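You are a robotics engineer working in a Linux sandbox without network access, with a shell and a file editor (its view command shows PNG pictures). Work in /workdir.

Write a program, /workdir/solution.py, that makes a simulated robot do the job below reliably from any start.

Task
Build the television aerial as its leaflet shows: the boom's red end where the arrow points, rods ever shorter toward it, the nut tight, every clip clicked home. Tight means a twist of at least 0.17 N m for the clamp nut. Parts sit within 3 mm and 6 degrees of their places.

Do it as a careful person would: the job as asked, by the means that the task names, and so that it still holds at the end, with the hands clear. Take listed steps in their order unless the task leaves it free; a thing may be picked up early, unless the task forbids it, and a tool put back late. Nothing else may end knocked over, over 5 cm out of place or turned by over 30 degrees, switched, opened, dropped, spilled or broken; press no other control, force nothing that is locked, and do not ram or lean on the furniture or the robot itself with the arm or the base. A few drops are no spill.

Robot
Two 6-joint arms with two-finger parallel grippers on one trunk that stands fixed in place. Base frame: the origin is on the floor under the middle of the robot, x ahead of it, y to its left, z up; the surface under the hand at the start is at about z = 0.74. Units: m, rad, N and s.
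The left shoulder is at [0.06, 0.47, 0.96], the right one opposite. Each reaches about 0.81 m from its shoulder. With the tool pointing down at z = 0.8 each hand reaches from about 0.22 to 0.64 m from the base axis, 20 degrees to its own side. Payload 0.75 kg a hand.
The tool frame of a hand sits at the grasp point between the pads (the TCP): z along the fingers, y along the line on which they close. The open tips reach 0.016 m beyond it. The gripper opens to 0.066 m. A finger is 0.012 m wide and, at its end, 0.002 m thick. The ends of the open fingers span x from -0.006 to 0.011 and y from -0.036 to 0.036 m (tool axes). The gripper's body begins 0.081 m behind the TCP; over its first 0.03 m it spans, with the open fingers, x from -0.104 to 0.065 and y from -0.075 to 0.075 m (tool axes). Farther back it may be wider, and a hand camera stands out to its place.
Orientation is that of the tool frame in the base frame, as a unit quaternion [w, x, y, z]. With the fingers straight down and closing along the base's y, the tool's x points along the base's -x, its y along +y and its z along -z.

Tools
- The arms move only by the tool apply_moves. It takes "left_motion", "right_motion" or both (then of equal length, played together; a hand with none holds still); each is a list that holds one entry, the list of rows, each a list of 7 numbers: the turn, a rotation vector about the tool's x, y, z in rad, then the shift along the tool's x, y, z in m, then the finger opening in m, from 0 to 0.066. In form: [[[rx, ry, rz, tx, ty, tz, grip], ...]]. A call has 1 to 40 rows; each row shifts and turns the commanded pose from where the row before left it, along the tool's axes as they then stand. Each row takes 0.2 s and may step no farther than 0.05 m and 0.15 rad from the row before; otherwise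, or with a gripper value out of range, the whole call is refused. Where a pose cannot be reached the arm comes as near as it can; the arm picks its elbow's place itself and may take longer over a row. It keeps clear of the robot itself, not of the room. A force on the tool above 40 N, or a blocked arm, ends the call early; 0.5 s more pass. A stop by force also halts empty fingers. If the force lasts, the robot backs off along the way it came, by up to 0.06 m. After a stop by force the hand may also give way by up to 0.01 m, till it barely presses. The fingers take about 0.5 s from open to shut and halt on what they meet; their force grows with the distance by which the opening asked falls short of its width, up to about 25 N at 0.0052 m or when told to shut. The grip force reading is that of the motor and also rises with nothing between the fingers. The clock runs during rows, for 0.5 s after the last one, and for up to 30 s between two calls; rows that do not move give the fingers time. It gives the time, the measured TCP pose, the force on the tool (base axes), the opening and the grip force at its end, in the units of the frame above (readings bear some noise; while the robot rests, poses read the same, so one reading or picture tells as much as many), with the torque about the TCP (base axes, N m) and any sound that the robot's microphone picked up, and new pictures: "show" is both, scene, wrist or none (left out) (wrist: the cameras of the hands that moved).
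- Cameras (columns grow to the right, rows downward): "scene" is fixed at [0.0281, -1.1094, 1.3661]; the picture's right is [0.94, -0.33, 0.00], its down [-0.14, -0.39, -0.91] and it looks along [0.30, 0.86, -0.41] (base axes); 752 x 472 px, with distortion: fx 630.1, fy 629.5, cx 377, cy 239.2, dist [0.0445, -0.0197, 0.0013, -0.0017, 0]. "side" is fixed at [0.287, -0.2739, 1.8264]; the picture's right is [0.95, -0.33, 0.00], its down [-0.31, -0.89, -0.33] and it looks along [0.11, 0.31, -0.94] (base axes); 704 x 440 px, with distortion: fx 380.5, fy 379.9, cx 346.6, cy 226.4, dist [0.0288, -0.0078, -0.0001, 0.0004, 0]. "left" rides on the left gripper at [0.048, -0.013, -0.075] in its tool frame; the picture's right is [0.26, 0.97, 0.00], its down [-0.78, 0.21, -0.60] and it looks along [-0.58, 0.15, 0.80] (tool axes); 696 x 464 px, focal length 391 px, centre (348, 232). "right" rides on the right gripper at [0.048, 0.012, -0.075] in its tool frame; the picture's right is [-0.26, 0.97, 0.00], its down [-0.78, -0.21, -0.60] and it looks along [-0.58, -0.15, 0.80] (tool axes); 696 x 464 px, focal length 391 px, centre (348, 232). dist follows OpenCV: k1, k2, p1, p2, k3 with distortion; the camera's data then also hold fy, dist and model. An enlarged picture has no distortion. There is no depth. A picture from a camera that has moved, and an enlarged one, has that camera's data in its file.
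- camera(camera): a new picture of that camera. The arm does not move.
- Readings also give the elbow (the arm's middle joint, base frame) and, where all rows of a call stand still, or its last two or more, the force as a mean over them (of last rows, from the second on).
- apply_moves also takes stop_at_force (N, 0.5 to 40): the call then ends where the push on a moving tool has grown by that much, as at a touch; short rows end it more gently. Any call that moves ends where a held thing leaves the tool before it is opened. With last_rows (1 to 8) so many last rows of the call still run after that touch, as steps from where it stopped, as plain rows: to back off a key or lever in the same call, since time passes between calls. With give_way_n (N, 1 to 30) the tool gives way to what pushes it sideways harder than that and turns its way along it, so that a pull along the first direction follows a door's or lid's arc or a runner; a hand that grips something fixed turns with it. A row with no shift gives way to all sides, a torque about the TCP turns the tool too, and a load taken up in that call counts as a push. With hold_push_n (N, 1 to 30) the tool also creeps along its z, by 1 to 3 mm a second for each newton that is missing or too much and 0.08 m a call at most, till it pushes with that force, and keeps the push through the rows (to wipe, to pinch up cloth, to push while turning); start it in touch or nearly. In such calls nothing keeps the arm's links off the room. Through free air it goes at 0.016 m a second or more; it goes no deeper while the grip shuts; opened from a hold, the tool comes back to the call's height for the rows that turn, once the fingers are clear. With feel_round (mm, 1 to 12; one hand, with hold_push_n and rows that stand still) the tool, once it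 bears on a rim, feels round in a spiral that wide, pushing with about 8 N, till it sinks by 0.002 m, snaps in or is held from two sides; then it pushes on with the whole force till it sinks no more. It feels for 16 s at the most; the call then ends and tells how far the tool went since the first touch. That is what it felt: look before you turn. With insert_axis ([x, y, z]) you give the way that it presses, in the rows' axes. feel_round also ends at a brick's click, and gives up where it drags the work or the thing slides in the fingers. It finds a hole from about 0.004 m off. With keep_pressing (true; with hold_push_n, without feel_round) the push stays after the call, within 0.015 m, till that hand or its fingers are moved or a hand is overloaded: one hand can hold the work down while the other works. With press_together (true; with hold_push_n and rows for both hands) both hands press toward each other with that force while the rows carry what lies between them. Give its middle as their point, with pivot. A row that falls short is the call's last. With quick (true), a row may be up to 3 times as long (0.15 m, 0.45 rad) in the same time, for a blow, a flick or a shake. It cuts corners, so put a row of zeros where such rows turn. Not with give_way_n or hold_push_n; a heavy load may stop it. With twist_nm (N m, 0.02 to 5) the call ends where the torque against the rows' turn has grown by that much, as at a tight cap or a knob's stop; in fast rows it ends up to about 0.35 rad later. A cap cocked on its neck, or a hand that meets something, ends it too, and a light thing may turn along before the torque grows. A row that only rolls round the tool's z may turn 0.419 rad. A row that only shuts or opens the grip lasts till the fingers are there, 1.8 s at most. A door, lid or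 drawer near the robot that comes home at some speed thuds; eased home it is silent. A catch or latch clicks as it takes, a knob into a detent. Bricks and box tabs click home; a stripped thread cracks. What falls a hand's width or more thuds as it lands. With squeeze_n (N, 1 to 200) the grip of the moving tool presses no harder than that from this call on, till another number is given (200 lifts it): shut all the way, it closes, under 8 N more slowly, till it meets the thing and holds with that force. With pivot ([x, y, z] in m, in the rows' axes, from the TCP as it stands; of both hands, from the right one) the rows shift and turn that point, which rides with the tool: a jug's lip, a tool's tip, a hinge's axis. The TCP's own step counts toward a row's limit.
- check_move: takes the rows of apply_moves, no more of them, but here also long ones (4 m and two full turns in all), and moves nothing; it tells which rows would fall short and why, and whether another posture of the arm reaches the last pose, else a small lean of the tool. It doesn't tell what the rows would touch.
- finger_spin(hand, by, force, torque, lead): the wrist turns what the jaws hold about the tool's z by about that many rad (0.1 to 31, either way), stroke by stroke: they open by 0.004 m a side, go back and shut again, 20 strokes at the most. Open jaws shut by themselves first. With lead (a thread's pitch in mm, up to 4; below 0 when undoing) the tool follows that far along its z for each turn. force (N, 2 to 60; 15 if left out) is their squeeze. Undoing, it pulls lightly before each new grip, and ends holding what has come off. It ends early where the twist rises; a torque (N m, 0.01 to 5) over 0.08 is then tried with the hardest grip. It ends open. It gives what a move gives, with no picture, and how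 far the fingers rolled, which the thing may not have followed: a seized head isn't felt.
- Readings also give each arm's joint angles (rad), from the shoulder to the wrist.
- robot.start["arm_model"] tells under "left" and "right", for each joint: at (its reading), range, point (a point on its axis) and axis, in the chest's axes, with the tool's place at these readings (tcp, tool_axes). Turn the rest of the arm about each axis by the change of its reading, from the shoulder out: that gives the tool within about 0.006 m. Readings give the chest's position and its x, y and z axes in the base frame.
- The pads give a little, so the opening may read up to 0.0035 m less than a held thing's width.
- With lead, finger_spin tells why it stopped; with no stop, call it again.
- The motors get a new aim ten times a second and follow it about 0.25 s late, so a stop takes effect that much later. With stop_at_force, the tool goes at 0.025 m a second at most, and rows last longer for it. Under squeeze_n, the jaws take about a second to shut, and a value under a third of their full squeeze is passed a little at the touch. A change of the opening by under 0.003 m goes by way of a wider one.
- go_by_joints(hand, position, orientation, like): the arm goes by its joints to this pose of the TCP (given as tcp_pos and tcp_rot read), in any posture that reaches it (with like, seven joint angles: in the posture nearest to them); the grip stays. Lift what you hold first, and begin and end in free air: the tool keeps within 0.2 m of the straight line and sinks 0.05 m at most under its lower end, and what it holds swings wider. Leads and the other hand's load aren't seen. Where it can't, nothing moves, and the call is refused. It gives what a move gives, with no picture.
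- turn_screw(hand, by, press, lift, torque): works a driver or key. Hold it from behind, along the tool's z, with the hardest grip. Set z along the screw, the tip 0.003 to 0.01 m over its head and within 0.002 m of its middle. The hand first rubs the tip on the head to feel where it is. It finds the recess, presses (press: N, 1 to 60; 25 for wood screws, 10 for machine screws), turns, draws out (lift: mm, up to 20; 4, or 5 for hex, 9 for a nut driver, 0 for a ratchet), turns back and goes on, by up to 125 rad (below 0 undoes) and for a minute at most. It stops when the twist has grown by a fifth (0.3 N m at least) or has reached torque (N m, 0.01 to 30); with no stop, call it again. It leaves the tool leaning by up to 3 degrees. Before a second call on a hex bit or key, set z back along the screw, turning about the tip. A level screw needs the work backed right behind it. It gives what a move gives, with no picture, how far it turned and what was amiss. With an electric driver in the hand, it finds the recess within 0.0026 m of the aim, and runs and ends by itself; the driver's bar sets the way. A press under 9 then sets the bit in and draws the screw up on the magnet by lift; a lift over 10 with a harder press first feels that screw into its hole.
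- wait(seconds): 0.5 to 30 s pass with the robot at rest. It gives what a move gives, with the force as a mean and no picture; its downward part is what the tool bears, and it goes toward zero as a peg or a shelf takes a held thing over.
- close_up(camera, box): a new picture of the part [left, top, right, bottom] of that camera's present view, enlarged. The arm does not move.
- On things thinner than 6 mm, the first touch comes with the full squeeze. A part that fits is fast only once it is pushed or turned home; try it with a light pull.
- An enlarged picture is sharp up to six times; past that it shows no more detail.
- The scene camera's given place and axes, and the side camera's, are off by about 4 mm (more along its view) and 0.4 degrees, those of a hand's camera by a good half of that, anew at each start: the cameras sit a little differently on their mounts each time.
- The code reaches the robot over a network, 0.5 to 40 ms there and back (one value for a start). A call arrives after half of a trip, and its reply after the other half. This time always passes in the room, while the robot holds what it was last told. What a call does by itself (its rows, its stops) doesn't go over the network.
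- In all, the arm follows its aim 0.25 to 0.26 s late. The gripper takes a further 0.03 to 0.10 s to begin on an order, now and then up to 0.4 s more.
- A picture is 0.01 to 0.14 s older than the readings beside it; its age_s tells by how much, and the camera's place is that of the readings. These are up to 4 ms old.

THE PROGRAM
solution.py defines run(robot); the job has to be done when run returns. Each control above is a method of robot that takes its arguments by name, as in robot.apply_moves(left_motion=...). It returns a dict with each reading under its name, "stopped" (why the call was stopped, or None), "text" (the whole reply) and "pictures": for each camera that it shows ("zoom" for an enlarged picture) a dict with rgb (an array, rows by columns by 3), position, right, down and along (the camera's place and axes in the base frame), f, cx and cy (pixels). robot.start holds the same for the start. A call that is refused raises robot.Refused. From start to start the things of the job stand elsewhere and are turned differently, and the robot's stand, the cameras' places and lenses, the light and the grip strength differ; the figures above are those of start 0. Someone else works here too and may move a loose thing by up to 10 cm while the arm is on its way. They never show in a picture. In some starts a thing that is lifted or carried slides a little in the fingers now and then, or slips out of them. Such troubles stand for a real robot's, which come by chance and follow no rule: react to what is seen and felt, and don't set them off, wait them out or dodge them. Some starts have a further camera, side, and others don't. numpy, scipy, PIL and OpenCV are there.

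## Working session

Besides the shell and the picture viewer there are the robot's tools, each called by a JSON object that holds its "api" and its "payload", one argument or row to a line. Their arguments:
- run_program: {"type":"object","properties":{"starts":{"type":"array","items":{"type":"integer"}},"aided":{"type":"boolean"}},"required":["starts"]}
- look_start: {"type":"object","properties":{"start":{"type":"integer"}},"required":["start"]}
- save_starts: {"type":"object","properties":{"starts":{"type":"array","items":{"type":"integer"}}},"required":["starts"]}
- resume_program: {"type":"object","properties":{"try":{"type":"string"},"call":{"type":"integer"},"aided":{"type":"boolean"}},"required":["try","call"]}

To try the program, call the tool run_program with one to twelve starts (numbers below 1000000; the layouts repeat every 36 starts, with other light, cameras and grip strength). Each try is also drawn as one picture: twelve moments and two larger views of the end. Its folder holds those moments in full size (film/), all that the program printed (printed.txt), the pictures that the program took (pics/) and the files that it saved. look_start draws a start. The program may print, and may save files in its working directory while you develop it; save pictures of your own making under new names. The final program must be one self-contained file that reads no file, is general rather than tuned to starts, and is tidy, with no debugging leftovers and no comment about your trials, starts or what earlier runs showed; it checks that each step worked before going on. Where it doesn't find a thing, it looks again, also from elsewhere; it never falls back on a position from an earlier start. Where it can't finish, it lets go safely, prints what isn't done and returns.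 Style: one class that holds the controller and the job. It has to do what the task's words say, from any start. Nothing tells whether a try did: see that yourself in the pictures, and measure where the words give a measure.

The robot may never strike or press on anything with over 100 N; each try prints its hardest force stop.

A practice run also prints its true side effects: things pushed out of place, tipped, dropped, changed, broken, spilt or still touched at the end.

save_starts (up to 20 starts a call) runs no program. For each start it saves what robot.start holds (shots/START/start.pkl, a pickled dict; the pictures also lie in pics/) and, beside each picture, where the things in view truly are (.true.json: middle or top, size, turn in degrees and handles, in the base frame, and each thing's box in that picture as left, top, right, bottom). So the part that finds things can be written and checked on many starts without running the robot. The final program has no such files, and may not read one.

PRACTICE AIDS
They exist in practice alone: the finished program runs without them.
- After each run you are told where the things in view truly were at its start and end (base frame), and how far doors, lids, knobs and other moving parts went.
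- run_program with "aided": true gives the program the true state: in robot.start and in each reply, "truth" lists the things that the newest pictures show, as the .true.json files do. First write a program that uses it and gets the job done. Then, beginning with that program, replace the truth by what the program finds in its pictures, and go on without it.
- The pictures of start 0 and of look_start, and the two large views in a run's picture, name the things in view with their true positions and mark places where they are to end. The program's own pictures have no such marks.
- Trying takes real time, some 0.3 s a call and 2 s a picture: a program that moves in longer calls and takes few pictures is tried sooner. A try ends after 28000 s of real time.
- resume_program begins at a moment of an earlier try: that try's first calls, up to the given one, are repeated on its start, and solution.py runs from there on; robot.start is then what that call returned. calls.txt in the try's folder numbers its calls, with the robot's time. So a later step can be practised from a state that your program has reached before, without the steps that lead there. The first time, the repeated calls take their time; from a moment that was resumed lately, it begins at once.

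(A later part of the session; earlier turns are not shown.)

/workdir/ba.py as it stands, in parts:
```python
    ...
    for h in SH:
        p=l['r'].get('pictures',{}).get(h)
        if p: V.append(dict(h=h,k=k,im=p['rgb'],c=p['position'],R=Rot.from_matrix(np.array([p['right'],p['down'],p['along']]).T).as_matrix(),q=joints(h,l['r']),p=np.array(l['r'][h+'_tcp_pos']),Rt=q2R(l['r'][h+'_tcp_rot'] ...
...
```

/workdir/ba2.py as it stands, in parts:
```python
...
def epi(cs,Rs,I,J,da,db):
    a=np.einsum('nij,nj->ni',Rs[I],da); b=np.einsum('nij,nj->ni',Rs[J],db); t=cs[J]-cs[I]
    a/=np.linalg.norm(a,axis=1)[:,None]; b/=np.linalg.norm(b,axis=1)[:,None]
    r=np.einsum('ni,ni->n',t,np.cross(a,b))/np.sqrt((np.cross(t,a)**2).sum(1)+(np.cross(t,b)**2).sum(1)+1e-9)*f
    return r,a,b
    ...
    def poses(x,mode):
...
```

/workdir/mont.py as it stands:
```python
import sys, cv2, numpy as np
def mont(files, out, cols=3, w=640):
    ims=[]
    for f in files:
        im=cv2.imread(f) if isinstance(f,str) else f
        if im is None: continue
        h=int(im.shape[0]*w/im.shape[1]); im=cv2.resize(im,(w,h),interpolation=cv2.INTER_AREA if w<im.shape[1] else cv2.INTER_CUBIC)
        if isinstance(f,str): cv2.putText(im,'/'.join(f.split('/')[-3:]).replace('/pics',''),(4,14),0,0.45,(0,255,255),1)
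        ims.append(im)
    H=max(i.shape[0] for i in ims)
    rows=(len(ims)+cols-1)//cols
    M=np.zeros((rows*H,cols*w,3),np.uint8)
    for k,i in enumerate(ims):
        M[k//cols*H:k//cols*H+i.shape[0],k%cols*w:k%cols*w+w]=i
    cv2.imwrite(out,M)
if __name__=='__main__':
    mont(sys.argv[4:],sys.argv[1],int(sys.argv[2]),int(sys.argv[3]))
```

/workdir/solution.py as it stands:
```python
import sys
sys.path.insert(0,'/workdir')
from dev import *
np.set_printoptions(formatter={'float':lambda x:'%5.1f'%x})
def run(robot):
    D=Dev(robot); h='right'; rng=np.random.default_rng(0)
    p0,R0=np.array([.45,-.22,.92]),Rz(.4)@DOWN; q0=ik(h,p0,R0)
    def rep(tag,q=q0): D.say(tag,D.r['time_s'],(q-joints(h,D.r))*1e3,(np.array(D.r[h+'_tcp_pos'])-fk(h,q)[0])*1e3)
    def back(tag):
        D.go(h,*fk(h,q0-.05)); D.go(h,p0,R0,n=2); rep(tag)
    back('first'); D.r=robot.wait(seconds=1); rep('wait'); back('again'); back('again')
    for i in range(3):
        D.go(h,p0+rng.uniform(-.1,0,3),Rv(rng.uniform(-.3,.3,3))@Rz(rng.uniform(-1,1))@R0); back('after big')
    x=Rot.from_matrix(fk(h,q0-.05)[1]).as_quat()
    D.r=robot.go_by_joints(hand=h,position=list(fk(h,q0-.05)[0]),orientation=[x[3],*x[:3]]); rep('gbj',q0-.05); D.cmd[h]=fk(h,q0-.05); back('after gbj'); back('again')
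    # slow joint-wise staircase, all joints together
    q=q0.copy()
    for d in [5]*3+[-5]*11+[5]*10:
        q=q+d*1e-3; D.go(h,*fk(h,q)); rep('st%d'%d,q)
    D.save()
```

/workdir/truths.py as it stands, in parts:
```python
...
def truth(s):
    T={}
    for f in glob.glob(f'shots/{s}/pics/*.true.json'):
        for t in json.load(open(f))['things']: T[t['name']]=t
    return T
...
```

```bash
cd /workdir
mkdir -p src exp; cat > src/00_head.py <<'EOF'
"""Builds the television aerial as its leaflet shows.

The arms calibrate themselves on a survey with the hand cameras. Each part is
then found by fitting a model of it to the pictures, gripped, measured again in
the fingers, steered to its seat by sight, pressed home and checked.
"""
from types import SimpleNamespace as Record

import cv2
import numpy as np
from scipy.spatial.transform import Rotation

MM = 0.001
X, Y, Z = np.eye(3)


# ---------------------------------------------------------------- geometry

def turn(vector):
    """Rotation matrix of a rotation vector."""
    return cv2.Rodrigues(np.asarray(vector, float))[0]


def turn_vector(matrix):
    return Rotation.from_matrix(matrix[:3, :3]).as_rotvec()


def frame(position=(0, 0, 0), axes=np.eye(3)):
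    pose = np.eye(4)
    pose[:3, :3], pose[:3, 3] = axes, position
    return pose


def inverse(pose):
    return frame(-pose[:3, :3].T @ pose[:3, 3], pose[:3, :3].T)


def apply(pose, points):
    return np.asarray(points) @ pose[:3, :3].T + pose[:3, 3]


def shifted(pose, shift):
    return frame(pose[:3, 3] + shift, pose[:3, :3])


def nudged(pose, step):
    """The pose shifted by step[:3] and turned about its origin by step[3:]."""
    return frame(pose[:3, 3] + step[:3], turn(step[3:]) @ pose[:3, :3])


def difference(goal, pose):
    """The step that nudges the pose to the goal."""
    return np.r_[goal[:3, 3] - pose[:3, 3], turn_vector(goal[:3, :3] @ pose[:3, :3].T)]


def unit(vectors):
    return vectors / np.maximum(np.linalg.norm(vectors, axis=-1, keepdims=True), 1e-12)


def heading(pose):
    return np.arctan2(pose[1, 0] - pose[0, 1], pose[0, 0] + pose[1, 1])


def tilt(pose):
    return np.arccos(np.clip(pose[2, 2], -1, 1))


def wrap(angle):
    return (angle + np.pi) % (2 * np.pi) - np.pi


# --------------------------------------------------------------- the robot

HANDS = ("left", "right")
OPEN = 0.066
DOWN = np.diag([-1.0, 1.0, -1.0])
UPPER_ARM = np.array([0.05955, 0.0, 0.3])
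FOREARM, WRIST = 0.3, 0.19974
REACH = np.linalg.norm(UPPER_ARM) + FOREARM - 0.003
JOINT_SIGNS = {"left": np.array([-1, 1, 1, -1, 1, -1]), "right": np.ones(6)}
JOINT_LOW = np.array([-3.0, -1.75, 0.3, -1.5, 0.2, -2.98])
JOINT_HIGH = np.array([3.0, 1.18, 3.0, 1.5, 2.15, 2.98])
# Spread of the calibration: joint zeros, camera shift, camera turn, joint flex.
CALIBRATION_SPREAD = np.array([0.016, 0.012, 0.012, 0.05, 0.03, 0.05]
                              + [0.002] * 3 + [0.003] * 3 + [0.001, 0.002, 0.015, 0.015])


def chain(joints):
    """The tool's pose from the shoulder, and a point and axis of every joint."""
    waist = turn(Z * joints[0])
    upper = waist @ turn(Y * joints[1])
    fore = upper @ turn(Y * joints[2])
    rolled = fore @ turn(Z * joints[3])
    tool = rolled @ turn(Y * joints[4]) @ turn(Z * joints[5])
    elbow = upper @ UPPER_ARM
    wrist = elbow + fore[:, 2] * FOREARM
    points = np.array([np.zeros(3), np.zeros(3), elbow, wrist, wrist, wrist])
    axes = np.array([Z, waist[:, 1], waist[:, 1], fore[:, 2], rolled[:, 1], tool[:, 2]])
    return frame(wrist + tool[:, 2] * WRIST, tool), points, axes


def jacobian(joints):
    tool, points, axes = chain(joints)
    return np.vstack([np.cross(axes, tool[:3, 3] - points).T, axes.T])


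def gravity_load(joints):
    """Rough torque of the arm's own weight on each joint."""
    tool, points, axes = chain(joints)
    masses = ((0.65 * points[2], 0.8, 2), ((points[2] + points[3]) / 2, 0.75, 3),
              (points[3] + 0.09 * tool[:3, 2], 0.85, 6))
    load = np.zeros(6)
    for centre, mass, count in masses:
        lever = centre - points[:count]
        load[:count] += 9.81 * mass * (lever[:, 0] * axes[:count, 1] - lever[:, 1] * axes[:count, 0])
    return load


def solve_joints(position, axes):
    """Elbow-up joint angles for a tool pose from the shoulder, or as near as the arm gets."""
    wrist = position - axes[:, 2] * WRIST
    upper, distance = np.linalg.norm(UPPER_ARM), min(np.linalg.norm(wrist), REACH + 0.002)
    offset = np.arctan2(UPPER_ARM[0], UPPER_ARM[2])
    bend = np.arccos((distance ** 2 - upper ** 2 - FOREARM ** 2) / (2 * upper * FOREARM))
    waist = np.arctan2(wrist[1], wrist[0])
    shoulder = (np.arctan2(np.hypot(wrist[0], wrist[1]), wrist[2]) - offset
                - np.arctan2(FOREARM * np.sin(bend), upper + FOREARM * np.cos(bend)))
    rest = (turn(Z * waist) @ turn(Y * (shoulder + bend + offset))).T @ axes
    return np.array([waist, shoulder, bend + offset, np.arctan2(rest[1, 2], rest[0, 2]),
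                     tilt(rest), np.arctan2(rest[2, 1], -rest[2, 0])])
EOF
cat > src/30_class.py <<'EOF'


class Trouble(Exception):
    """A step that did not work."""


class AerialBuilder:
    """The controller of both arms, and the job."""

    def __init__(self, robot):
        self.robot = robot
        self.sounds = ""
        self.arms = {}
        start = robot.start
        for hand in HANDS:
            w, *xyz = start[hand + "_tcp_rot"]
            tool = frame(start[hand + "_tcp_pos"], Rotation.from_quat([*xyz, w]).as_matrix())
            picture = start["pictures"].get(hand) or robot.camera(camera=hand)["pictures"][hand]
            axes = np.array([picture["right"], picture["down"], picture["along"]]).T
            camera = frame(picture["position"], Rotation.from_matrix(axes).as_matrix())
            shoulder = np.add(start["chest position"], start["arm_model"][hand]["point"][1])
            self.arms[hand] = Record(
                hand=hand, side=np.sign(shoulder[1]), shoulder=shoulder,
                mount=inverse(tool) @ camera, calibration=np.zeros(len(CALIBRATION_SPREAD)),
                slack=np.zeros(6), play=np.array([3.5, 7.5, 6.0, 3.0, 5.0, 3.5]) * 0.001,
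                grip=OPEN, held=None, parked=False)
        self.read(start)
        self.set_up_job()
EOF
cat > src/40_motion.py <<'EOF'

    # ------------------------------------------------------------ kinematics

    def read(self, reply):
        """Takes in the readings of a reply."""
        self.reply = reply
        self.sounds += " ".join(line for line in reply["text"].split("\n") if "sound" in line)
        for hand, arm in self.arms.items():
            joints = np.delete(reply[hand + "_joint angles"], 2) * JOINT_SIGNS[hand]
            miss = reply[hand + "_tcp_pos"] - arm.shoulder - chain(joints)[0][:3, 3]
            moves = jacobian(joints)[:3]
            arm.joints = joints + moves.T @ np.linalg.solve(moves @ moves.T + 0.2 * np.eye(3), miss)
            arm.width = reply[hand + "_width"]

    @staticmethod
    def joint_error(joints, calibration):
        return calibration[:6] + np.r_[0, calibration[12:], 0] * gravity_load(joints)

    def tool_pose(self, arm, joints=None, calibration=None):
        """Where the tool truly is at these joint readings."""
        joints = arm.joints if joints is None else joints
        calibration = arm.calibration if calibration is None else calibration
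        return shifted(chain(joints + self.joint_error(joints, calibration))[0], arm.shoulder)

    def camera_mount(self, arm, calibration=None):
        return nudged(arm.mount, (arm.calibration if calibration is None else calibration)[6:12])

    def joints_for(self, arm, tool):
        """The joint readings at which the tool truly has this pose."""
        joints = solve_joints(tool[:3, 3] - arm.shoulder, tool[:3, :3])
        return joints - self.joint_error(joints - arm.calibration[:6], arm.calibration)

    def can_reach(self, arm, tool, margin=0.0):
        if np.linalg.norm(tool[:3, 3] - tool[:3, 2] * WRIST - arm.shoulder) > REACH - margin:
            return False
        joints = solve_joints(tool[:3, 3] - arm.shoulder, tool[:3, :3]) - arm.calibration[:6]
        return bool(np.all(joints > JOINT_LOW + 5 * margin) and np.all(joints < JOINT_HIGH - 5 * margin))

    def within_reach(self, arm, tool):
        """The pose, drawn level toward the shoulder as far as the arm needs."""
        wrist = tool[:3, 3] - tool[:3, 2] * WRIST - arm.shoulder
        room = np.sqrt((REACH - 0.004) ** 2 - wrist[2] ** 2)
        excess = max(np.hypot(*wrist[:2]) - room, 0)
        return shifted(tool, -excess * unit(wrist * [1, 1, 0]))

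    # ---------------------------------------------------------------- motion

    @staticmethod
    def dead_band(arm, joints):
        """Half the stretch over which each motor's aim moves without moving the joint."""
        return arm.play * np.r_[1, 1 + 0.25 * abs(gravity_load(joints)[1]), np.ones(4)]

    def trace(self, arm, goals, pace):
        """Joint angles, one set a row, along straight lines through the goal poses."""
        path = [arm.joints]
        for goal in goals:
            first, last = path[-1], np.clip(self.joints_for(arm, goal), JOINT_LOW, JOINT_HIGH)
            origin, end = self.tool_pose(arm, first), self.tool_pose(arm, last)
            shift = end[:3, 3] - origin[:3, 3]
            between = [chain(first + share * (last - first))[0] for share in np.linspace(0, 1, 5)]
            angle = sum(np.linalg.norm(difference(a, b)[3:]) for a, b in zip(between, between[1:]))
            count = int(np.ceil(max(np.linalg.norm(shift) / pace, angle / min(0.135, 5 * pace), 1)))
            shares = list(np.arange(1, count + 1) / count)
            if goal is goals[-1] and max(np.linalg.norm(shift), angle / 5) / count > 0.012:
                shares.insert(-1, 1 - 0.2 / count)
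            for share in shares:
                blend = first + share * (last - first)
                tool = frame(origin[:3, 3] + share * shift, self.tool_pose(arm, blend)[:3, :3])
                joints = self.joints_for(arm, tool)
                joints[5] = blend[5] + wrap(joints[5] - blend[5])
                path.append(np.clip(joints, JOINT_LOW, JOINT_HIGH))
        return path[1:]

    def rows_for(self, arm, path, grip):
        """Rows that lead each motor's aim by its dead band, and the final aim and directions."""
        joints, slack = arm.joints, arm.slack.copy()
        pose, ways, rows = chain(joints + slack)[0], np.zeros(6), []
        for goal in path:
            moving = np.abs(goal - joints) > 0.0004
            signs = np.sign(goal - joints)
            ways = np.where(moving, np.where(signs * ways > 0, ways, 0) + goal - joints, ways)
            slack = np.where(moving, signs * self.dead_band(arm, goal), slack)
            joints = np.where(moving, goal, joints)
            step = inverse(pose) @ chain(joints + slack)[0]
            rotation, shift = turn_vector(step), step[:3, 3]
            count = int(max(np.linalg.norm(shift) / 0.0495, np.linalg.norm(rotation) / 0.149)) + 1
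            for index in range(count):
                local = turn(rotation * index / count).T @ shift / count
                rows.append([*map(float, rotation / count), *map(float, local), float(grip)])
            pose = pose @ step
        return rows, joints + slack, ways

    def follow(self, paths, touching=False, show="none", **options):
        """Plays a joint path for each hand given; says whether that ran to its end."""
        plans = {hand: self.rows_for(self.arms[hand], path, self.arms[hand].grip)
                 for hand, path in paths.items()}
        before = {hand: self.arms[hand].slack for hand in paths}
        length = max(len(plan[0]) for plan in plans.values())
        for first in range(0, length, 40):
            motions = {}
            for hand, (rows, _, _) in plans.items():
                rest = [[0.0] * 6 + [float(self.arms[hand].grip)]] * (length - len(rows))
                motions[hand + "_motion"] = [(rows + rest)[first:first + 40]]
            self.read(self.robot.apply_moves(
                **motions, show=show if first + 40 >= length else "none", **options))
            if self.reply["stopped"]:
                break
        stopped = bool(self.reply["stopped"])
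        for hand, (_, aim, ways) in plans.items():
            arm = self.arms[hand]
            band, arm.slack, arm.parked = self.dead_band(arm, arm.joints), aim - arm.joints, False
            if stopped or "hold_push_n" in options:
                arm.slack = np.zeros(6)
            elif not touching:
                short = (arm.slack - np.sign(ways) * band) * np.sign(ways)
                moved = np.abs(ways) - short > 0.002
                reversed_ = moved & (ways * before[hand] < 0) & (np.abs(ways) < 0.06)
                arm.play = arm.play * (1 + np.where(reversed_, np.clip(0.15 * short / band, -0.15, 0.15), 0))
                band = self.dead_band(arm, arm.joints)
                arm.slack = np.where(moved & (ways != 0), np.sign(ways) * band, np.clip(arm.slack, -band, band))
        return not stopped

    def move(self, arm, *goals, grip=None, pace=0.042, **options):
        if grip is not None:
            arm.grip = grip
        return self.follow({arm.hand: self.trace(arm, goals, pace)}, **options)

    def set_grip(self, arm, grip, rows=1, **options):
        arm.grip = grip
        return self.follow({arm.hand: [arm.joints] * rows}, touching=True, **options)

    def settle(self, arm, goal, point=(0, 0, 0), tolerance=0.0005, tries=5):
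        """Brings a point that rides with the tool to where it is with the tool at the goal.

        The wrist takes out the last of the miss, as it sticks less than the arm."""
        for _ in range(tries):
            tool = self.tool_pose(arm)
            miss = apply(goal, point) - apply(tool, point)
            twist = difference(goal, tool)[3:]
            rough = abs(miss[2]) > 0.002 or np.hypot(*miss[:2]) > 0.0025 or np.linalg.norm(twist) > 0.025
            if rough:
                self.move(arm, goal, pace=0.01)
            elif np.hypot(*miss[:2]) > tolerance:
                moves = jacobian(arm.joints)[:, 3:]
                sweep = moves[:3] + np.cross(moves[3:].T, tool[:3, :3] @ point).T
                step = np.linalg.solve(np.vstack([sweep[:2], moves[5]]), np.r_[miss[:2], twist[2]])
                step[2] *= abs(step[2]) > 0.006
                self.follow({arm.hand: [arm.joints + np.r_[0, 0, 0, step] * share for share in (0.5, 1)]})
            else:
                return True
        return False
EOF
cat > src/50_survey.py <<'EOF'

    # -------------------------------------------------- pictures, calibration

    def view_of(self, arm, picture):
        """A picture, with what is needed to project into it."""
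        view = Record(arm=arm, joints=arm.joints, width=arm.width, rgb=picture["rgb"], f=picture["f"],
                      centre=np.array([picture["cx"], picture["cy"]]) - 0.5,
                      size=np.array(picture["rgb"].shape[1::-1]), cache={})
        self.locate(view)
        return view

    def locate(self, view):
        view.tool = self.tool_pose(view.arm, view.joints)
        view.camera = view.tool @ self.camera_mount(view.arm)

    def photograph(self, arm):
        return self.view_of(arm, self.robot.camera(camera=arm.hand)["pictures"][arm.hand])

    @staticmethod
    def project(view, points):
        local = (points - view.camera[:3, 3]) @ view.camera[:3, :3]
        return local[..., :2] / np.maximum(local[..., 2:], 0.005) * view.f + view.centre

    @staticmethod
    def cast(view, pixels, height):
        """Where the rays through these pixels are at a height."""
        pixels = (np.asarray(pixels, float) - view.centre) / view.f
        rays = np.concatenate([pixels, np.ones_like(pixels[..., :1])], -1) @ view.camera[:3, :3].T
        return view.camera[:3, 3] + rays * (height - view.camera[2, 3]) / np.minimum(rays[..., 2:], -0.05)

    def viewpoint(self, arm, target, distance, yaw, lean=0.0):
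        """The tool pose that has the target in the open part of the picture."""
        axes = turn(Z * yaw) @ turn(-Y * lean) @ DOWN
        return frame(target - axes @ apply(arm.mount, [0, -0.12 * distance, distance]), axes)

    def survey(self):
        """Looks over the bench with both hands, from varied postures."""
        views = []
        for index in range(len(SURVEY)):
            paths = {}
            for arm, (x, y, distance, yaw, lean) in zip(self.arms.values(), (SURVEY[index], SURVEY[index - 4])):
                goal = self.viewpoint(arm, np.array([x, arm.side * y, TABLE]), distance, -arm.side * yaw, lean)
                paths[arm.hand] = self.trace(arm, [self.within_reach(arm, goal)], 0.042)
            self.follow(paths, show="wrist")
            views += [self.view_of(arm, self.reply["pictures"][hand]) for hand, arm in self.arms.items()]
        return views

    def features(self, view):
        """Features of a view, found in it as the bench would look from straight above."""
        scale, half = 0.0008, 400
        middle = self.cast(view, view.centre, TABLE)
        corners = np.float32([[-1, -1], [1, -1], [1, 1], [-1, 1]]) * 50
        on_bench = middle + np.c_[corners * [scale, -scale], np.zeros(4)]
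        warp = cv2.getPerspectiveTransform(corners + half, np.float32(self.project(view, on_bench)))
        flat, free = (cv2.warpPerspective(image, warp, (2 * half, 2 * half), flags=cv2.WARP_INVERSE_MAP | 1)
                      for image in (cv2.cvtColor(view.rgb, cv2.COLOR_RGB2GRAY), self.free_mask(view)))
        points, codes = cv2.SIFT_create(1200, contrastThreshold=0.012).detectAndCompute(
            flat, cv2.erode(free, np.ones((15, 15))))
        if len(points) < 2:
            return None
        spots = np.array([point.pt for point in points]) - 0.25
        pixels = (cv2.perspectiveTransform(spots[None], warp)[0] - view.centre) / view.f
        return Record(codes=codes, rays=unit(np.c_[pixels, np.ones(len(pixels))]),
                      places=middle[:2] + (spots - half) * [scale, -scale],
                      angles=np.radians([point.angle for point in points]),
                      sizes=np.array([point.size for point in points]))

    def match_features(self, views):
        """Pairs of views that show the same feature, with its ray in each."""
        found, pairs = [self.features(view) for view in views], []
        for i, a in enumerate(found):
            for j, b in enumerate(found[:i]):
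                if a is None or b is None:
                    continue
                good = [(m.queryIdx, m.trainIdx) for m, n in cv2.BFMatcher().knnMatch(a.codes, b.codes, k=2)
                        if m.distance < 0.72 * n.distance]
                good = [(m, n) for m, n in good if np.linalg.norm(a.places[m] - b.places[n]) < 0.08
                        and abs(wrap(a.angles[m] - b.angles[n])) < 0.35 and a.sizes[m] < 12]
                if len(good) >= 5:
                    pairs += [(i, j, *a.rays[m], *b.rays[n]) for m, n in good[::len(good) // 50 + 1]]
        return np.array(pairs)

    def calibrate(self, views):
        """Finds the joint zeros and camera mounts at which the views agree with each other."""
        pairs = self.match_features(views)
        if len(pairs) < 100:
            raise Trouble("the hand cameras show too little to calibrate the arms")
        first, second = pairs[:, 0].astype(int), pairs[:, 1].astype(int)
        spread = np.tile(CALIBRATION_SPREAD, 2)

        def misses(values):
            each = dict(zip(HANDS, (values * spread).reshape(2, -1)))
            cameras = np.array([self.tool_pose(view.arm, view.joints, each[view.arm.hand])
                                @ self.camera_mount(view.arm, each[view.arm.hand]) for view in views])
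            a = np.einsum("nij,nj->ni", cameras[first, :3, :3], pairs[:, 2:5])
            b = np.einsum("nij,nj->ni", cameras[second, :3, :3], pairs[:, 5:8])
            here, there = cameras[first, :3, 3], cameras[second, :3, 3]
            across_a, across_b = np.cross(there - here, a), np.cross(there - here, b)
            skew = (across_a * b).sum(1) / np.sqrt((across_a ** 2 + across_b ** 2).sum(1) + 1e-9)
            gap = (here + a * (TABLE + 0.01 - here[:, 2:]) / a[:, 2:]
                   - there - b * (TABLE + 0.01 - there[:, 2:]) / b[:, 2:])
            return np.r_[skew * views[0].f, gap[:, 0], gap[:, 1]]

        values = np.concatenate([arm.calibration for arm in self.arms.values()]) / spread
        for pixels, metres in ((12, 0.02), (5, 0.01), (2, 0.01), (1, 0.05), (0.6, 0.5)):
            now = misses(values)
            slopes = np.array([misses(values + 0.01 * step) - now for step in np.eye(len(values))]).T / 0.01
            scale = np.repeat([pixels, metres, metres], len(pairs))
            change = np.zeros(len(values))
            for _ in range(8):
                weighted = slopes.T / (scale ** 2 + (now + slopes @ change) ** 2) * 0.3
                change = -np.linalg.solve(weighted @ slopes + np.eye(len(values)), weighted @ now + values)
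            values = values + change
        for arm, calibration in zip(self.arms.values(), (values * spread).reshape(2, -1)):
            arm.calibration = calibration
        for view in views:
            self.locate(view)
        return np.abs(misses(values)[:len(pairs)]), np.linalg.inv(weighted @ slopes + np.eye(len(values)))
EOF
cat > src/10_parts.py <<'EOF'


# ---------------------------------------------------------------- the bench

TABLE = 0.74
# Survey stations: x and sideways distance of the spot looked at, range, yaw and lean of the tool.
SURVEY = ((0.36, 0.20, 0.33, 0.3, -0.35), (0.34, 0.02, 0.33, 0.9, -0.3), (0.54, 0.02, 0.36, 0.6, -0.05),
          (0.60, 0.16, 0.33, -0.3, 0.05), (0.62, 0.34, 0.32, 0.9, 0.0), (0.56, 0.48, 0.32, -0.2, -0.15),
          (0.36, 0.50, 0.32, -1.2, -0.3), (0.40, 0.34, 0.30, -0.7, -0.25))
EOF
cat > src/60_tmp.py <<'EOF'

    def set_up_job(self):
        pass

    def free_mask(self, view):
        m = np.full(view.rgb.shape[:2], 255, np.uint8)
        P = [np.array([[215,170],[232,210],[170,464],[0,464],[0,290]]), np.array([[468,105],[696,120],[696,464],[620,464],[470,160]])]
        for p in P:
            if view.arm.hand == 'left': p = p * [-1, 1] + [696, 0]
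            cv2.fillPoly(m, [p], 0)
        return m
EOF
cat > build.py <<'EOF'
"""build.py [exp/foo.py]: concatenates src/ into lib.py; solution.py = lib + final run() or a dev experiment"""
import glob,sys
lib=''.join(open(f).read() for f in sorted(glob.glob('/workdir/src/*.py')))
open('/workdir/lib.py','w').write(lib)
if len(sys.argv)>1:
    if sys.argv[1]!='lib':
        open('/workdir/solution.py','w').write(lib+'\n\n'+open('/workdir/exp/devbase.py').read()+'\n\n'+open(sys.argv[1]).read())
else:
    open('/workdir/solution.py','w').write(lib+'\n\ndef run(robot):\n    AerialBuilder(robot).build()\n')
EOF
cat > exp/devbase.py <<'EOF'
import pickle, time, os, traceback
np.set_printoptions(precision=1, suppress=True, linewidth=220)
class Dev(AerialBuilder):
    def __init__(self, robot):
        self.logf = open('log.txt', 'w'); self.nview = 0; self.t0 = time.time(); self.truth = {}
        os.makedirs('views', exist_ok=True)
        super().__init__(robot)
    def say(self, *a):
        print('[%s c%d]' % (self.reply.get('time_s'), self.robot._n), *a, file=self.logf, flush=True)
    def read(self, reply):
        super().read(reply)
        for t in reply.get('truth', []): self.truth[t['name']] = t
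        extra = [l for l in reply['text'].split('\n') if not l.startswith(('left_', 'right_', 'time_s', 'chest')) and 'joints allow' not in l]
        if extra or reply['stopped']: self.say('   ROBOT', reply['stopped'], extra)
    def view_of(self, arm, picture):
        v = super().view_of(arm, picture); v.n = self.nview; self.nview += 1
        cv2.imwrite('views/%03d.png' % v.n, v.rgb[..., ::-1], [cv2.IMWRITE_PNG_COMPRESSION, 1])
        pickle.dump(dict(hand=arm.hand, joints=v.joints, width=v.width, f=v.f, centre=v.centre, cal=arm.calibration, call=self.robot._n), open('views/%03d.pkl' % v.n, 'wb'))
        return v
    def dump_arms(self):
        pickle.dump({h: {k: v for k, v in vars(a).items() if k != 'held'} for h, a in self.arms.items()}, open('arms.pkl', 'wb'))
EOF
cat > exp/e1.py <<'EOF'
def run(robot):
    B=Dev(robot); views=B.survey(); t=time.time()
    r,cov=B.calibrate(views); B.say('cal',time.time()-t,len(r),np.percentile(r,[25,50,75])); B.dump_arms()
    for a in B.arms.values(): B.say(a.calibration*1e3)
    B.say(np.sqrt(np.diag(cov)).reshape(2,-1)*CALIBRATION_SPREAD*1e3)
    T={t['name']:t for t in robot.start['truth']}
    L,R=B.arms['left'],B.arms['right']
    B.move(R,frame([.3,-.45,.98],DOWN))
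    ft=T['aerial foot']; c=np.array(ft['centre']); yaw=np.radians(ft['yaw'])
    a=L if c[1]>-.02 else R
    if a is R: B.move(L,frame([.3,.45,.98],DOWN))
    az=np.arctan2(*(c-a.shoulder)[1::-1])
    yaw=az+wrap(2*(yaw-az))/2
    for lean in np.arange(0,.7,.05):
        s=np.sign(np.cos(yaw-az))
        G=frame([c[0],c[1],.795],turn(Z*yaw)@turn(-Y*lean*s)@DOWN)
        if B.can_reach(a,shifted(G,Z*.06),.003): break
    B.say('lean',lean)
    B.move(a,B.within_reach(a,shifted(G,Z*.13)),shifted(G,Z*.06),grip=.05)
    for k in range(3):
        g=shifted(G,Z*.06+np.array([[.003,0,0],[0,-.002,-.002],[0,0,0]][k]))
        for i in range(5):
            B.say('settle',difference(g,B.tool_pose(a))*1e3,a.play*1e3)
            if B.settle(a,g,tries=1,tolerance=.0004): break
    B.photograph(a)
    B.move(a,G,pace=.015); B.say('down',difference(G,B.tool_pose(a))*1e3); B.photograph(a)
    B.set_grip(a,0.0,2); B.say(a.width,B.reply[a.hand+'_finger_force'],B.reply[a.hand+'_ft_force'])
    for i in range(3):
        g=shifted(B.tool_pose(a),Z*.01); B.move(a,g,pace=.005,show='wrist'); B.say('lift',difference(g,B.tool_pose(a))*1e3,a.width,B.reply[a.hand+'_ft_force'],B.truth['aerial foot'])
    g=frame([.44,.03*a.side,B.tool_pose(a)[2,3]],turn(Z*.6*a.side)@G[:3,:3])
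    B.move(a,g,pace=.02,show='wrist');B.say('carry',difference(g,B.tool_pose(a))*1e3,a.width,B.reply[a.hand+'_ft_force'],B.truth['aerial foot'])
    g[2,3]=.793; B.move(a,g,pace=.01,touching=True); B.say(B.reply[a.hand+'_ft_force']); B.set_grip(a,.05); B.move(a,shifted(g,Z*.1),show='both')
EOF
python3 build.py exp/e1.py
```

```text
(no output)
```

{"api": "run_program", "payload": {
  "starts": [1,2],
  "aided": true
}}

```text
start 1: the program ran to its end; ended at 51 s after 36 calls; force stops 0; side effects: none; picture: runs/009_start1/film.png
truly, at the start (base frame, m): aerial foot middle [0.458, 0.05, 0.784], turned -158.0 degrees; aerial boom middle [0.269, 0.067, 0.763], turned -91.0 degrees; washer middle [0.285, -0.278, 0.757], turned -90.0 degrees; balun board middle [0.384, -0.179, 0.754], turned -161.0 degrees; clamp nut middle [0.534, -0.146, 0.748], turned 114.0 degrees; gain knob middle [0.335, -0.178, 0.752], turned -166.0 degrees; brown director middle [0.664, 0.417, 0.75], turned -150.0 degrees; red director middle [0.449, 0.204, 0.75], turned -90.0 degrees; orange director middle [0.456, 0.29, 0.75], turned -111.0 degrees; yellow director middle [0.377, 0.238, 0.75], turned 90.0 degrees; green director middle [0.413, 0.411, 0.758], turned -73.0 degrees; blue director middle [0.289, 0.484, 0.754], turned 100.0 degrees; purple director middle [0.32, 0.471, 0.758], turned 9.0 degrees; grey director middle [0.43, 0.495, 0.75], turned -86.0 degrees; folded dipole middle [0.45, -0.278, 0.758], turned 0.0 degrees; dipole cover middle [0.455, -0.1, 0.75], turned 46.0 degrees
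truly, at the end (base frame, m): aerial foot middle [0.441, 0.028, 0.784], turned -124.0 degrees; aerial boom middle [0.269, 0.067, 0.763], turned -91.0 degrees; washer middle [0.285, -0.278, 0.757], turned -90.0 degrees; balun board middle [0.384, -0.179, 0.754], turned -161.0 degrees; clamp nut middle [0.534, -0.146, 0.748], turned 114.0 degrees; gain knob middle [0.335, -0.178, 0.752], turned -166.0 degrees; brown director middle [0.664, 0.417, 0.75], turned -150.0 degrees; red director middle [0.449, 0.204, 0.75], turned -90.0 degrees; orange director middle [0.456, 0.29, 0.75], turned -111.0 degrees; yellow director middle [0.377, 0.238, 0.75], turned 90.0 degrees; green director middle [0.413, 0.411, 0.758], turned -73.0 degrees; blue director middle [0.289, 0.484, 0.754], turned 100.0 degrees; purple director middle [0.32, 0.471, 0.758], turned 9.0 degrees; grey director middle [0.43, 0.495, 0.75], turned -86.0 degrees; folded dipole middle [0.45, -0.278, 0.758], turned 0.0 degrees; dipole cover middle [0.455, -0.1, 0.75], turned 46.0 degrees

start 2: the program ran to its end; ended at 54 s after 36 calls; force stops 0; side effects: none; picture: runs/009_start2/film.png
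truly, at the start (base frame, m): aerial foot middle [0.505, 0.04, 0.784], turned -90.0 degrees; aerial boom middle [0.31, -0.094, 0.763], turned -95.0 degrees; washer middle [0.335, -0.328, 0.757], turned -90.0 degrees; balun board middle [0.373, -0.448, 0.748], turned 138.0 degrees; clamp nut middle [0.37, -0.182, 0.748], turned 10.0 degrees; gain knob middle [0.495, -0.442, 0.748], turned 120.0 degrees; brown director middle [0.475, 0.217, 0.75], turned 84.0 degrees; red director middle [0.363, 0.382, 0.758], turned 167.0 degrees; orange director middle [0.6, 0.348, 0.758], turned 0.0 degrees; yellow director middle [0.32, 0.348, 0.758], turned 0.0 degrees; green director middle [0.601, 0.189, 0.75], turned -9.0 degrees; blue director middle [0.657, 0.236, 0.75], turned 165.0 degrees; purple director middle [0.41, 0.11, 0.75], turned 166.0 degrees; grey director middle [0.282, 0.258, 0.75], turned -3.0 degrees; folded dipole middle [0.485, -0.188, 0.75], turned -160.0 degrees; dipole cover middle [0.315, -0.397, 0.758], turned 11.0 degrees
truly, at the end (base frame, m): aerial foot middle [0.505, 0.106, 0.784], turned -89.0 degrees; aerial boom middle [0.31, -0.094, 0.763], turned -95.0 degrees; washer middle [0.335, -0.328, 0.757], turned -90.0 degrees; balun board middle [0.373, -0.448, 0.748], turned 138.0 degrees; clamp nut middle [0.37, -0.182, 0.748], turned 10.0 degrees; gain knob middle [0.495, -0.442, 0.748], turned 120.0 degrees; brown director middle [0.475, 0.217, 0.75], turned 84.0 degrees; red director middle [0.363, 0.382, 0.758], turned 167.0 degrees; orange director middle [0.6, 0.348, 0.758], turned 0.0 degrees; yellow director middle [0.32, 0.348, 0.758], turned 0.0 degrees; green director middle [0.601, 0.189, 0.75], turned -9.0 degrees; blue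 director middle [0.657, 0.236, 0.75], turned 165.0 degrees; purple director middle [0.41, 0.11, 0.75], turned 166.0 degrees; grey director middle [0.282, 0.258, 0.75], turned -3.0 degrees; folded dipole middle [0.485, -0.188, 0.75], turned -160.0 degrees; dipole cover middle [0.315, -0.397, 0.758], turned 11.0 degrees
```

```bash
cd /workdir; for R in $(ls -d runs/* | tail -2); do cat $R/log.txt; done; python3 mont.py tmp/m.png 4 480 $R/views/*.png
```

```text
[19.8 c9] cal 1.940141201019287 461 [0.1 0.2 0.9]
[19.8 c9] [ 5.5 -2.4  1.4 -9.3  6.2 40.4  0.8 -0.5 -0.2  1.5 -0.1  0.2  0.1  0.3 -0.1  2.9]
[19.8 c9] [ 16.5   1.2   1.4 -42.9 -12.1  89.2   0.5  -0.5   0.2   0.2   0.6   0.4   0.    0.    0.8   0.5]
[19.8 c9] [[ 2.4  8.8  7.3  3.3  6.5  4.1  0.7  0.8  1.6  1.9  2.5  3.   0.6  1.7 11.1  7.3]
 [ 2.8  8.9  6.7  3.2  6.6  4.2  0.7  0.9  1.7  2.2  2.5  3.   0.6  1.8 11.1  7.6]]
[24.5 c10] lean 0.0
[27.1 c11] settle [  2.6  -1.    9.3 -22.1  -4.7  -4.3] [3.5 7.5 6.  2.2 4.8 3.8]
[27.9 c12] settle [-4.5  0.6 -6.3 15.2  9.   1.1] [3.  7.4 5.1 1.8 4.8 3.2]
[28.7 c13] settle [ 1.5  0.2  4.2 -6.6 -2.5  1.9] [2.5 7.1 4.6 1.6 4.8 3. ]
[29.4 c14] settle [ 1.2 -2.  -1.9 -4.8 -5.  -2.3] [2.4 6.8 4.6 1.5 4.1 3. ]
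[30.3 c15] settle [-0.6 -0.5 -3.9  5.9  2.6 -3.6] [2.4 6.8 4.6 1.5 4.5 3. ]
[31.1 c16] settle [-3.7 -1.7 -0.5  1.9  1.2  0. ] [2.4 6.7 4.6 1.5 4.5 3. ]
[31.8 c17] settle [-0.9  0.8 -1.1  6.4  5.7  1.6] [2.4 6.5 3.9 1.5 3.8 3.3]
[32.7 c18] settle [ 1.5 -0.2 -2.5 -0.1 -0.3  3.3] [2.4 6.5 3.9 1.5 3.4 3.3]
[33.4 c19] settle [ 1.7 -0.4 -1.  -1.9 -2.  -2.6] [2.4 6.8 3.9 1.5 3.4 3.3]
[34.3 c20] settle [-0.2  0.6  2.5  0.   4.  -5.5] [2.4 6.8 3.9 1.8 3.1 3.3]
[35.1 c21] settle [-0.7  2.   0.3  3.4  6.8  3.1] [2.4 6.4 3.9 1.8 3.1 2.9]
[36.0 c22] settle [-1.   1.5 -7.5 -0.7  5.9  2.9] [2.4 6.4 3.9 2.  3.1 2.9]
[36.7 c23] settle [-0.6  1.2  2.5  3.8  3.5  1.1] [2.4 6.4 3.9 2.  2.6 2.9]
[37.5 c24] settle [ 0.4 -0.   3.3  0.3 -3.  -0.2] [2.4 6.4 3.9 2.  3.  2.9]
[38.2 c25] settle [ 0.3 -0.5 -1.3 -3.1 -3.5 -3. ] [2.4 6.4 3.9 2.  3.  2.9]
[41.0 c28] down [-0.3 -0.2  1.6 -2.2 -2.5 -3.3]
[42.2 c30] 0.0238 31.6 [-15.9, 16.5, 2.8]
[43.1 c31] lift [  2.5  -2.2   8.6 -11.6 -13.8   6.4] 0.0238 [-7.1, 7.9, -12.7] {'name': 'aerial foot', 'centre': [0.455, 0.052, 0.785], 'size': [0.18, 0.114, 0.088], 'yaw': -159.0, 'tilt': 1, 'foot_top_z': [0.74, 0.831]}
[44.0 c32] lift [  1.9  -1.8   8.8 -10.3  -9.9   0.3] 0.0238 [-1.4, 1.8, -15.0] {'name': 'aerial foot', 'centre': [0.453, 0.054, 0.787], 'size': [0.18, 0.114, 0.088], 'yaw': -159.0, 'tilt': 2, 'foot_top_z': [0.74, 0.833]}
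[45.0 c33] lift [  2.1  -2.4   8.9 -11.8 -11.2  -0.1] 0.0238 [5.4, -4.5, -18.3] {'name': 'aerial foot', 'centre': [0.451, 0.056, 0.787], 'size': [0.18, 0.114, 0.088], 'yaw': -159.0, 'tilt': 3, 'foot_top_z': [0.739, 0.836]}
[47.1 c34] carry [-3.1  2.5 -8.3  9.7 14.4  2.9] 0.0238 [-16.3, 20.1, -8.2] {'name': 'aerial foot', 'centre': [0.443, 0.026, 0.796], 'size': [0.18, 0.114, 0.088], 'yaw': -124.0, 'tilt': 1, 'foot_top_z': [0.75, 0.841]}
[48.1 c35] [-4.3, 4.2, -4.6]
[19.6 c9] cal 1.7900402545928955 414 [0.1 0.3 0.9]
[19.6 c9] [-0.2 -2.1  3.7 33.2  6.2 -1.7 -1.6  0.6  0.2  1.3 -0.6 -0.  -0.4  0.1  0.5  2.6]
[19.6 c9] [-14.1  -6.   -6.9  70.9 -18.   39.5   1.9  -3.2   0.3   1.    0.8   0.5   0.1  -0.8  -5.2   6. ]
[19.6 c9] [[ 2.4  8.9  7.6  5.   7.6  4.2  0.8  1.   1.7  2.3  2.5  3.   0.7  1.8 13.8  9.2]
 [ 2.8  8.8  7.6  3.9  7.3  4.3  0.7  0.8  1.7  2.   2.4  3.   0.6  1.8 12.6  8.6]]
[24.4 c10] lean 0.2
[29.2 c11] settle [  0.8  -1.4  14.7 -19.2  -7.9  -2. ] [3.5 7.5 6.  2.2 5.  4. ]
[30.1 c12] settle [  1.   -5.6  -2.6  -8.5 -13.2  -3.8] [3.  6.7 5.1 2.2 4.2 4. ]
[30.9 c13] settle [-2.   2.8 -6.6 12.4 20.7 -0.6] [2.6 7.4 5.9 1.8 3.6 4. ]
[31.6 c14] settle [-1.1  1.1  1.7 -0.3  1.5 -0.5] [2.7 7.4 5.9 2.1 3.  4. ]
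[32.5 c15] settle [ 0.1 -1.   0.7 -9.7 -6.8  6.2] [2.7 7.4 5.9 2.1 3.  4. ]
[33.5 c16] settle [-4.6 -1.7 -1.7 -5.6 -0.5 -0.5] [2.7 7.4 5.9 2.1 3.  4. ]
[34.2 c17] settle [ 0.9  1.1  2.9  3.3 -5.2 -0.6] [2.6 7.6 5.9 2.1 3.  4. ]
[35.0 c18] settle [ 0.2  0.3 -4.1  1.5  1.   4.5] [2.6 7.6 5.  2.2 2.6 4. ]
[35.7 c19] settle [-0.2 -0.1  5.6 -4.3 -3.4 -9.5] [2.6 7.1 5.3 2.2 2.2 3.4]
[36.4 c20] settle [  1.6  -2.4   5.8  -8.9 -12.7   5.7] [2.6 7.3 5.3 1.9 1.9 2.9]
[37.2 c21] settle [-2.6  3.5 -6.6 14.9 16.1 -0.1] [2.6 7.3 5.6 1.9 1.6 3.3]
[37.9 c22] settle [ 1.  -0.7  2.6 -5.9 -2.9 -0.4] [2.6 7.3 4.8 1.9 1.6 3.3]
[38.6 c23] settle [ 0.1  0.2 -5.1  3.2  0.   2.2] [2.6 7.3 4.  1.6 1.6 3.3]
[39.5 c24] settle [ 0.5  0.2  6.8 -3.6 -1.2 -4.8] [2.3 7.2 3.4 1.3 1.4 2.8]
[40.3 c25] settle [-0.2  0.5 -1.2 -1.9  0.9  5.7] [2.3 7.2 2.9 1.3 1.1 2.3]
[43.0 c28] down [ 0.6 -1.9  8.6 -5.8 -9.9 -2.8]
[44.4 c30] 0.0 15.8 [-2.2, 1.7, 1.9]
[45.7 c31] lift [-0.5  0.4  0.9 -0.8  6.   3.4] 0.0 [-1.8, 2.7, -7.6] {'name': 'aerial foot', 'centre': [0.505, 0.106, 0.784], 'size': [0.18, 0.114, 0.088], 'yaw': -89.0, 'tilt': 0, 'foot_top_z': [0.74, 0.828]}
[46.8 c32] lift [ 0.9 -0.7  0.5 -1.6 -3.5 -3. ] 0.0 [-1.1, 0.9, -7.2] {'name': 'aerial foot', 'centre': [0.505, 0.106, 0.784], 'size': [0.18, 0.114, 0.088], 'yaw': -89.0, 'tilt': 0, 'foot_top_z': [0.74, 0.828]}
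[48.0 c33] lift [-0.3  0.1 -0.4 -0.2  1.5  1.1] 0.0 [-2.5, 1.7, -7.3] {'name': 'aerial foot', 'centre': [0.505, 0.106, 0.784], 'size': [0.18, 0.114, 0.088], 'yaw': -89.0, 'tilt': 0, 'foot_top_z': [0.74, 0.828]}
[50.1 c34] carry [-2.2  1.2 -3.8  1.1  8.   3.2] 0.0 [16.5, -17.2, -3.5] {'name': 'aerial foot', 'centre': [0.505, 0.106, 0.784], 'size': [0.18, 0.114, 0.088], 'yaw': -89.0, 'tilt': 0, 'foot_top_z': [0.74, 0.828]}
[51.3 c35] [2.5, -2.2, 4.9]
```

```bash
cd /workdir
cat > exp/e2.py <<'EOF'
def run(robot):
    B=Dev(robot); rng=np.random.default_rng(3); log=[]; aim={}
    for h,a in B.arms.items():
        G=frame([.46,.12*a.side,.9],turn(Z*-.5*a.side)@DOWN); x=Rotation.from_matrix(G[:3,:3]).as_quat()
        B.read(robot.go_by_joints(hand=h,position=list(G[:3,3]),orientation=[x[3],*x[:3]])); aim[h]=B.joints_for(a,G)
    def step(d,n=1):
        m={}
        for h in HANDS:
            rows=[]
            for i in range(n):
                s=inverse(chain(aim[h])[0])@chain(aim[h]+d/n)[0]; aim[h]=aim[h]+d/n
                rows.append([*map(float,turn_vector(s)),*map(float,s[:3,3]),.066])
            m[h+'_motion']=[rows]
        B.read(robot.apply_moves(**m)); q1=[a.joints for a in B.arms.values()]
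        B.read(robot.wait(seconds=.5)); q2=[a.joints for a in B.arms.values()]
        log.append((d,n,[aim[h] for h in HANDS],q1,q2))
    e=np.eye(6)*1e-3
    step(np.ones(6)*.03,2)
    for d,n in [(4,1),(2,1),(10,1),(-40,1),(-5,1),(-5,1),(-10,1),(45,1),(5,1),(-50,3),(50,3),(20,2)]: step(e[1]*d,n)
    for J in ([0,2],[3,4,5]):
        for d,n in [(2,1),(2,1),(2,1),(5,1),(-10,1),(-2,1),(-2,1),(-2,1),(-2,1),(-5,1),(15,1),(-15,1),(15,3),(-15,3),(30,1)]: step(e[J].sum(0)*d,n)
    pickle.dump(log,open('id.pkl','wb'))
EOF
python3 build.py exp/e2.py
```

```text
(no output)
```

{"api": "run_program", "payload": {
  "starts": [2]
}}

```text
start 2: the program ran to its end; ended at 81 s after 88 calls; force stops 0; side effects: none; picture: runs/010_start2/film.png
truly, at the start (base frame, m): aerial foot middle [0.505, 0.04, 0.784], turned -90.0 degrees; aerial boom middle [0.31, -0.094, 0.763], turned -95.0 degrees; washer middle [0.335, -0.328, 0.757], turned -90.0 degrees; balun board middle [0.373, -0.448, 0.748], turned 138.0 degrees; clamp nut middle [0.37, -0.182, 0.748], turned 10.0 degrees; gain knob middle [0.495, -0.442, 0.748], turned 120.0 degrees; brown director middle [0.475, 0.217, 0.75], turned 84.0 degrees; red director middle [0.363, 0.382, 0.758], turned 167.0 degrees; orange director middle [0.6, 0.348, 0.758], turned 0.0 degrees; yellow director middle [0.32, 0.348, 0.758], turned 0.0 degrees; green director middle [0.601, 0.189, 0.75], turned -9.0 degrees; blue director middle [0.657, 0.236, 0.75], turned 165.0 degrees; purple director middle [0.41, 0.11, 0.75], turned 166.0 degrees; grey director middle [0.282, 0.258, 0.75], turned -3.0 degrees; folded dipole middle [0.485, -0.188, 0.75], turned -160.0 degrees; dipole cover middle [0.315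, -0.397, 0.758], turned 11.0 degrees
truly, at the end (base frame, m): aerial foot middle [0.505, 0.04, 0.784], turned -90.0 degrees; aerial boom middle [0.31, -0.094, 0.763], turned -95.0 degrees; balun board middle [0.373, -0.448, 0.748], turned 138.0 degrees; clamp nut middle [0.37, -0.182, 0.748], turned 10.0 degrees; gain knob middle [0.495, -0.442, 0.748], turned 120.0 degrees; brown director middle [0.475, 0.217, 0.75], turned 84.0 degrees; red director middle [0.363, 0.382, 0.758], turned 167.0 degrees; orange director middle [0.6, 0.348, 0.758], turned 0.0 degrees; yellow director middle [0.32, 0.348, 0.758], turned 0.0 degrees; green director middle [0.601, 0.189, 0.75], turned -9.0 degrees; blue director middle [0.657, 0.236, 0.75], turned 165.0 degrees; purple director middle [0.41, 0.11, 0.75], turned 166.0 degrees; grey director middle [0.282, 0.258, 0.75], turned -3.0 degrees; folded dipole middle [0.485, -0.188, 0.75], turned -160.0 degrees; dipole cover middle [0.315, -0.397, 0.758], turned 11.0 degrees; reflector bracket middle [0.429, -0.362, 0.783], turned -110.0 degrees
```

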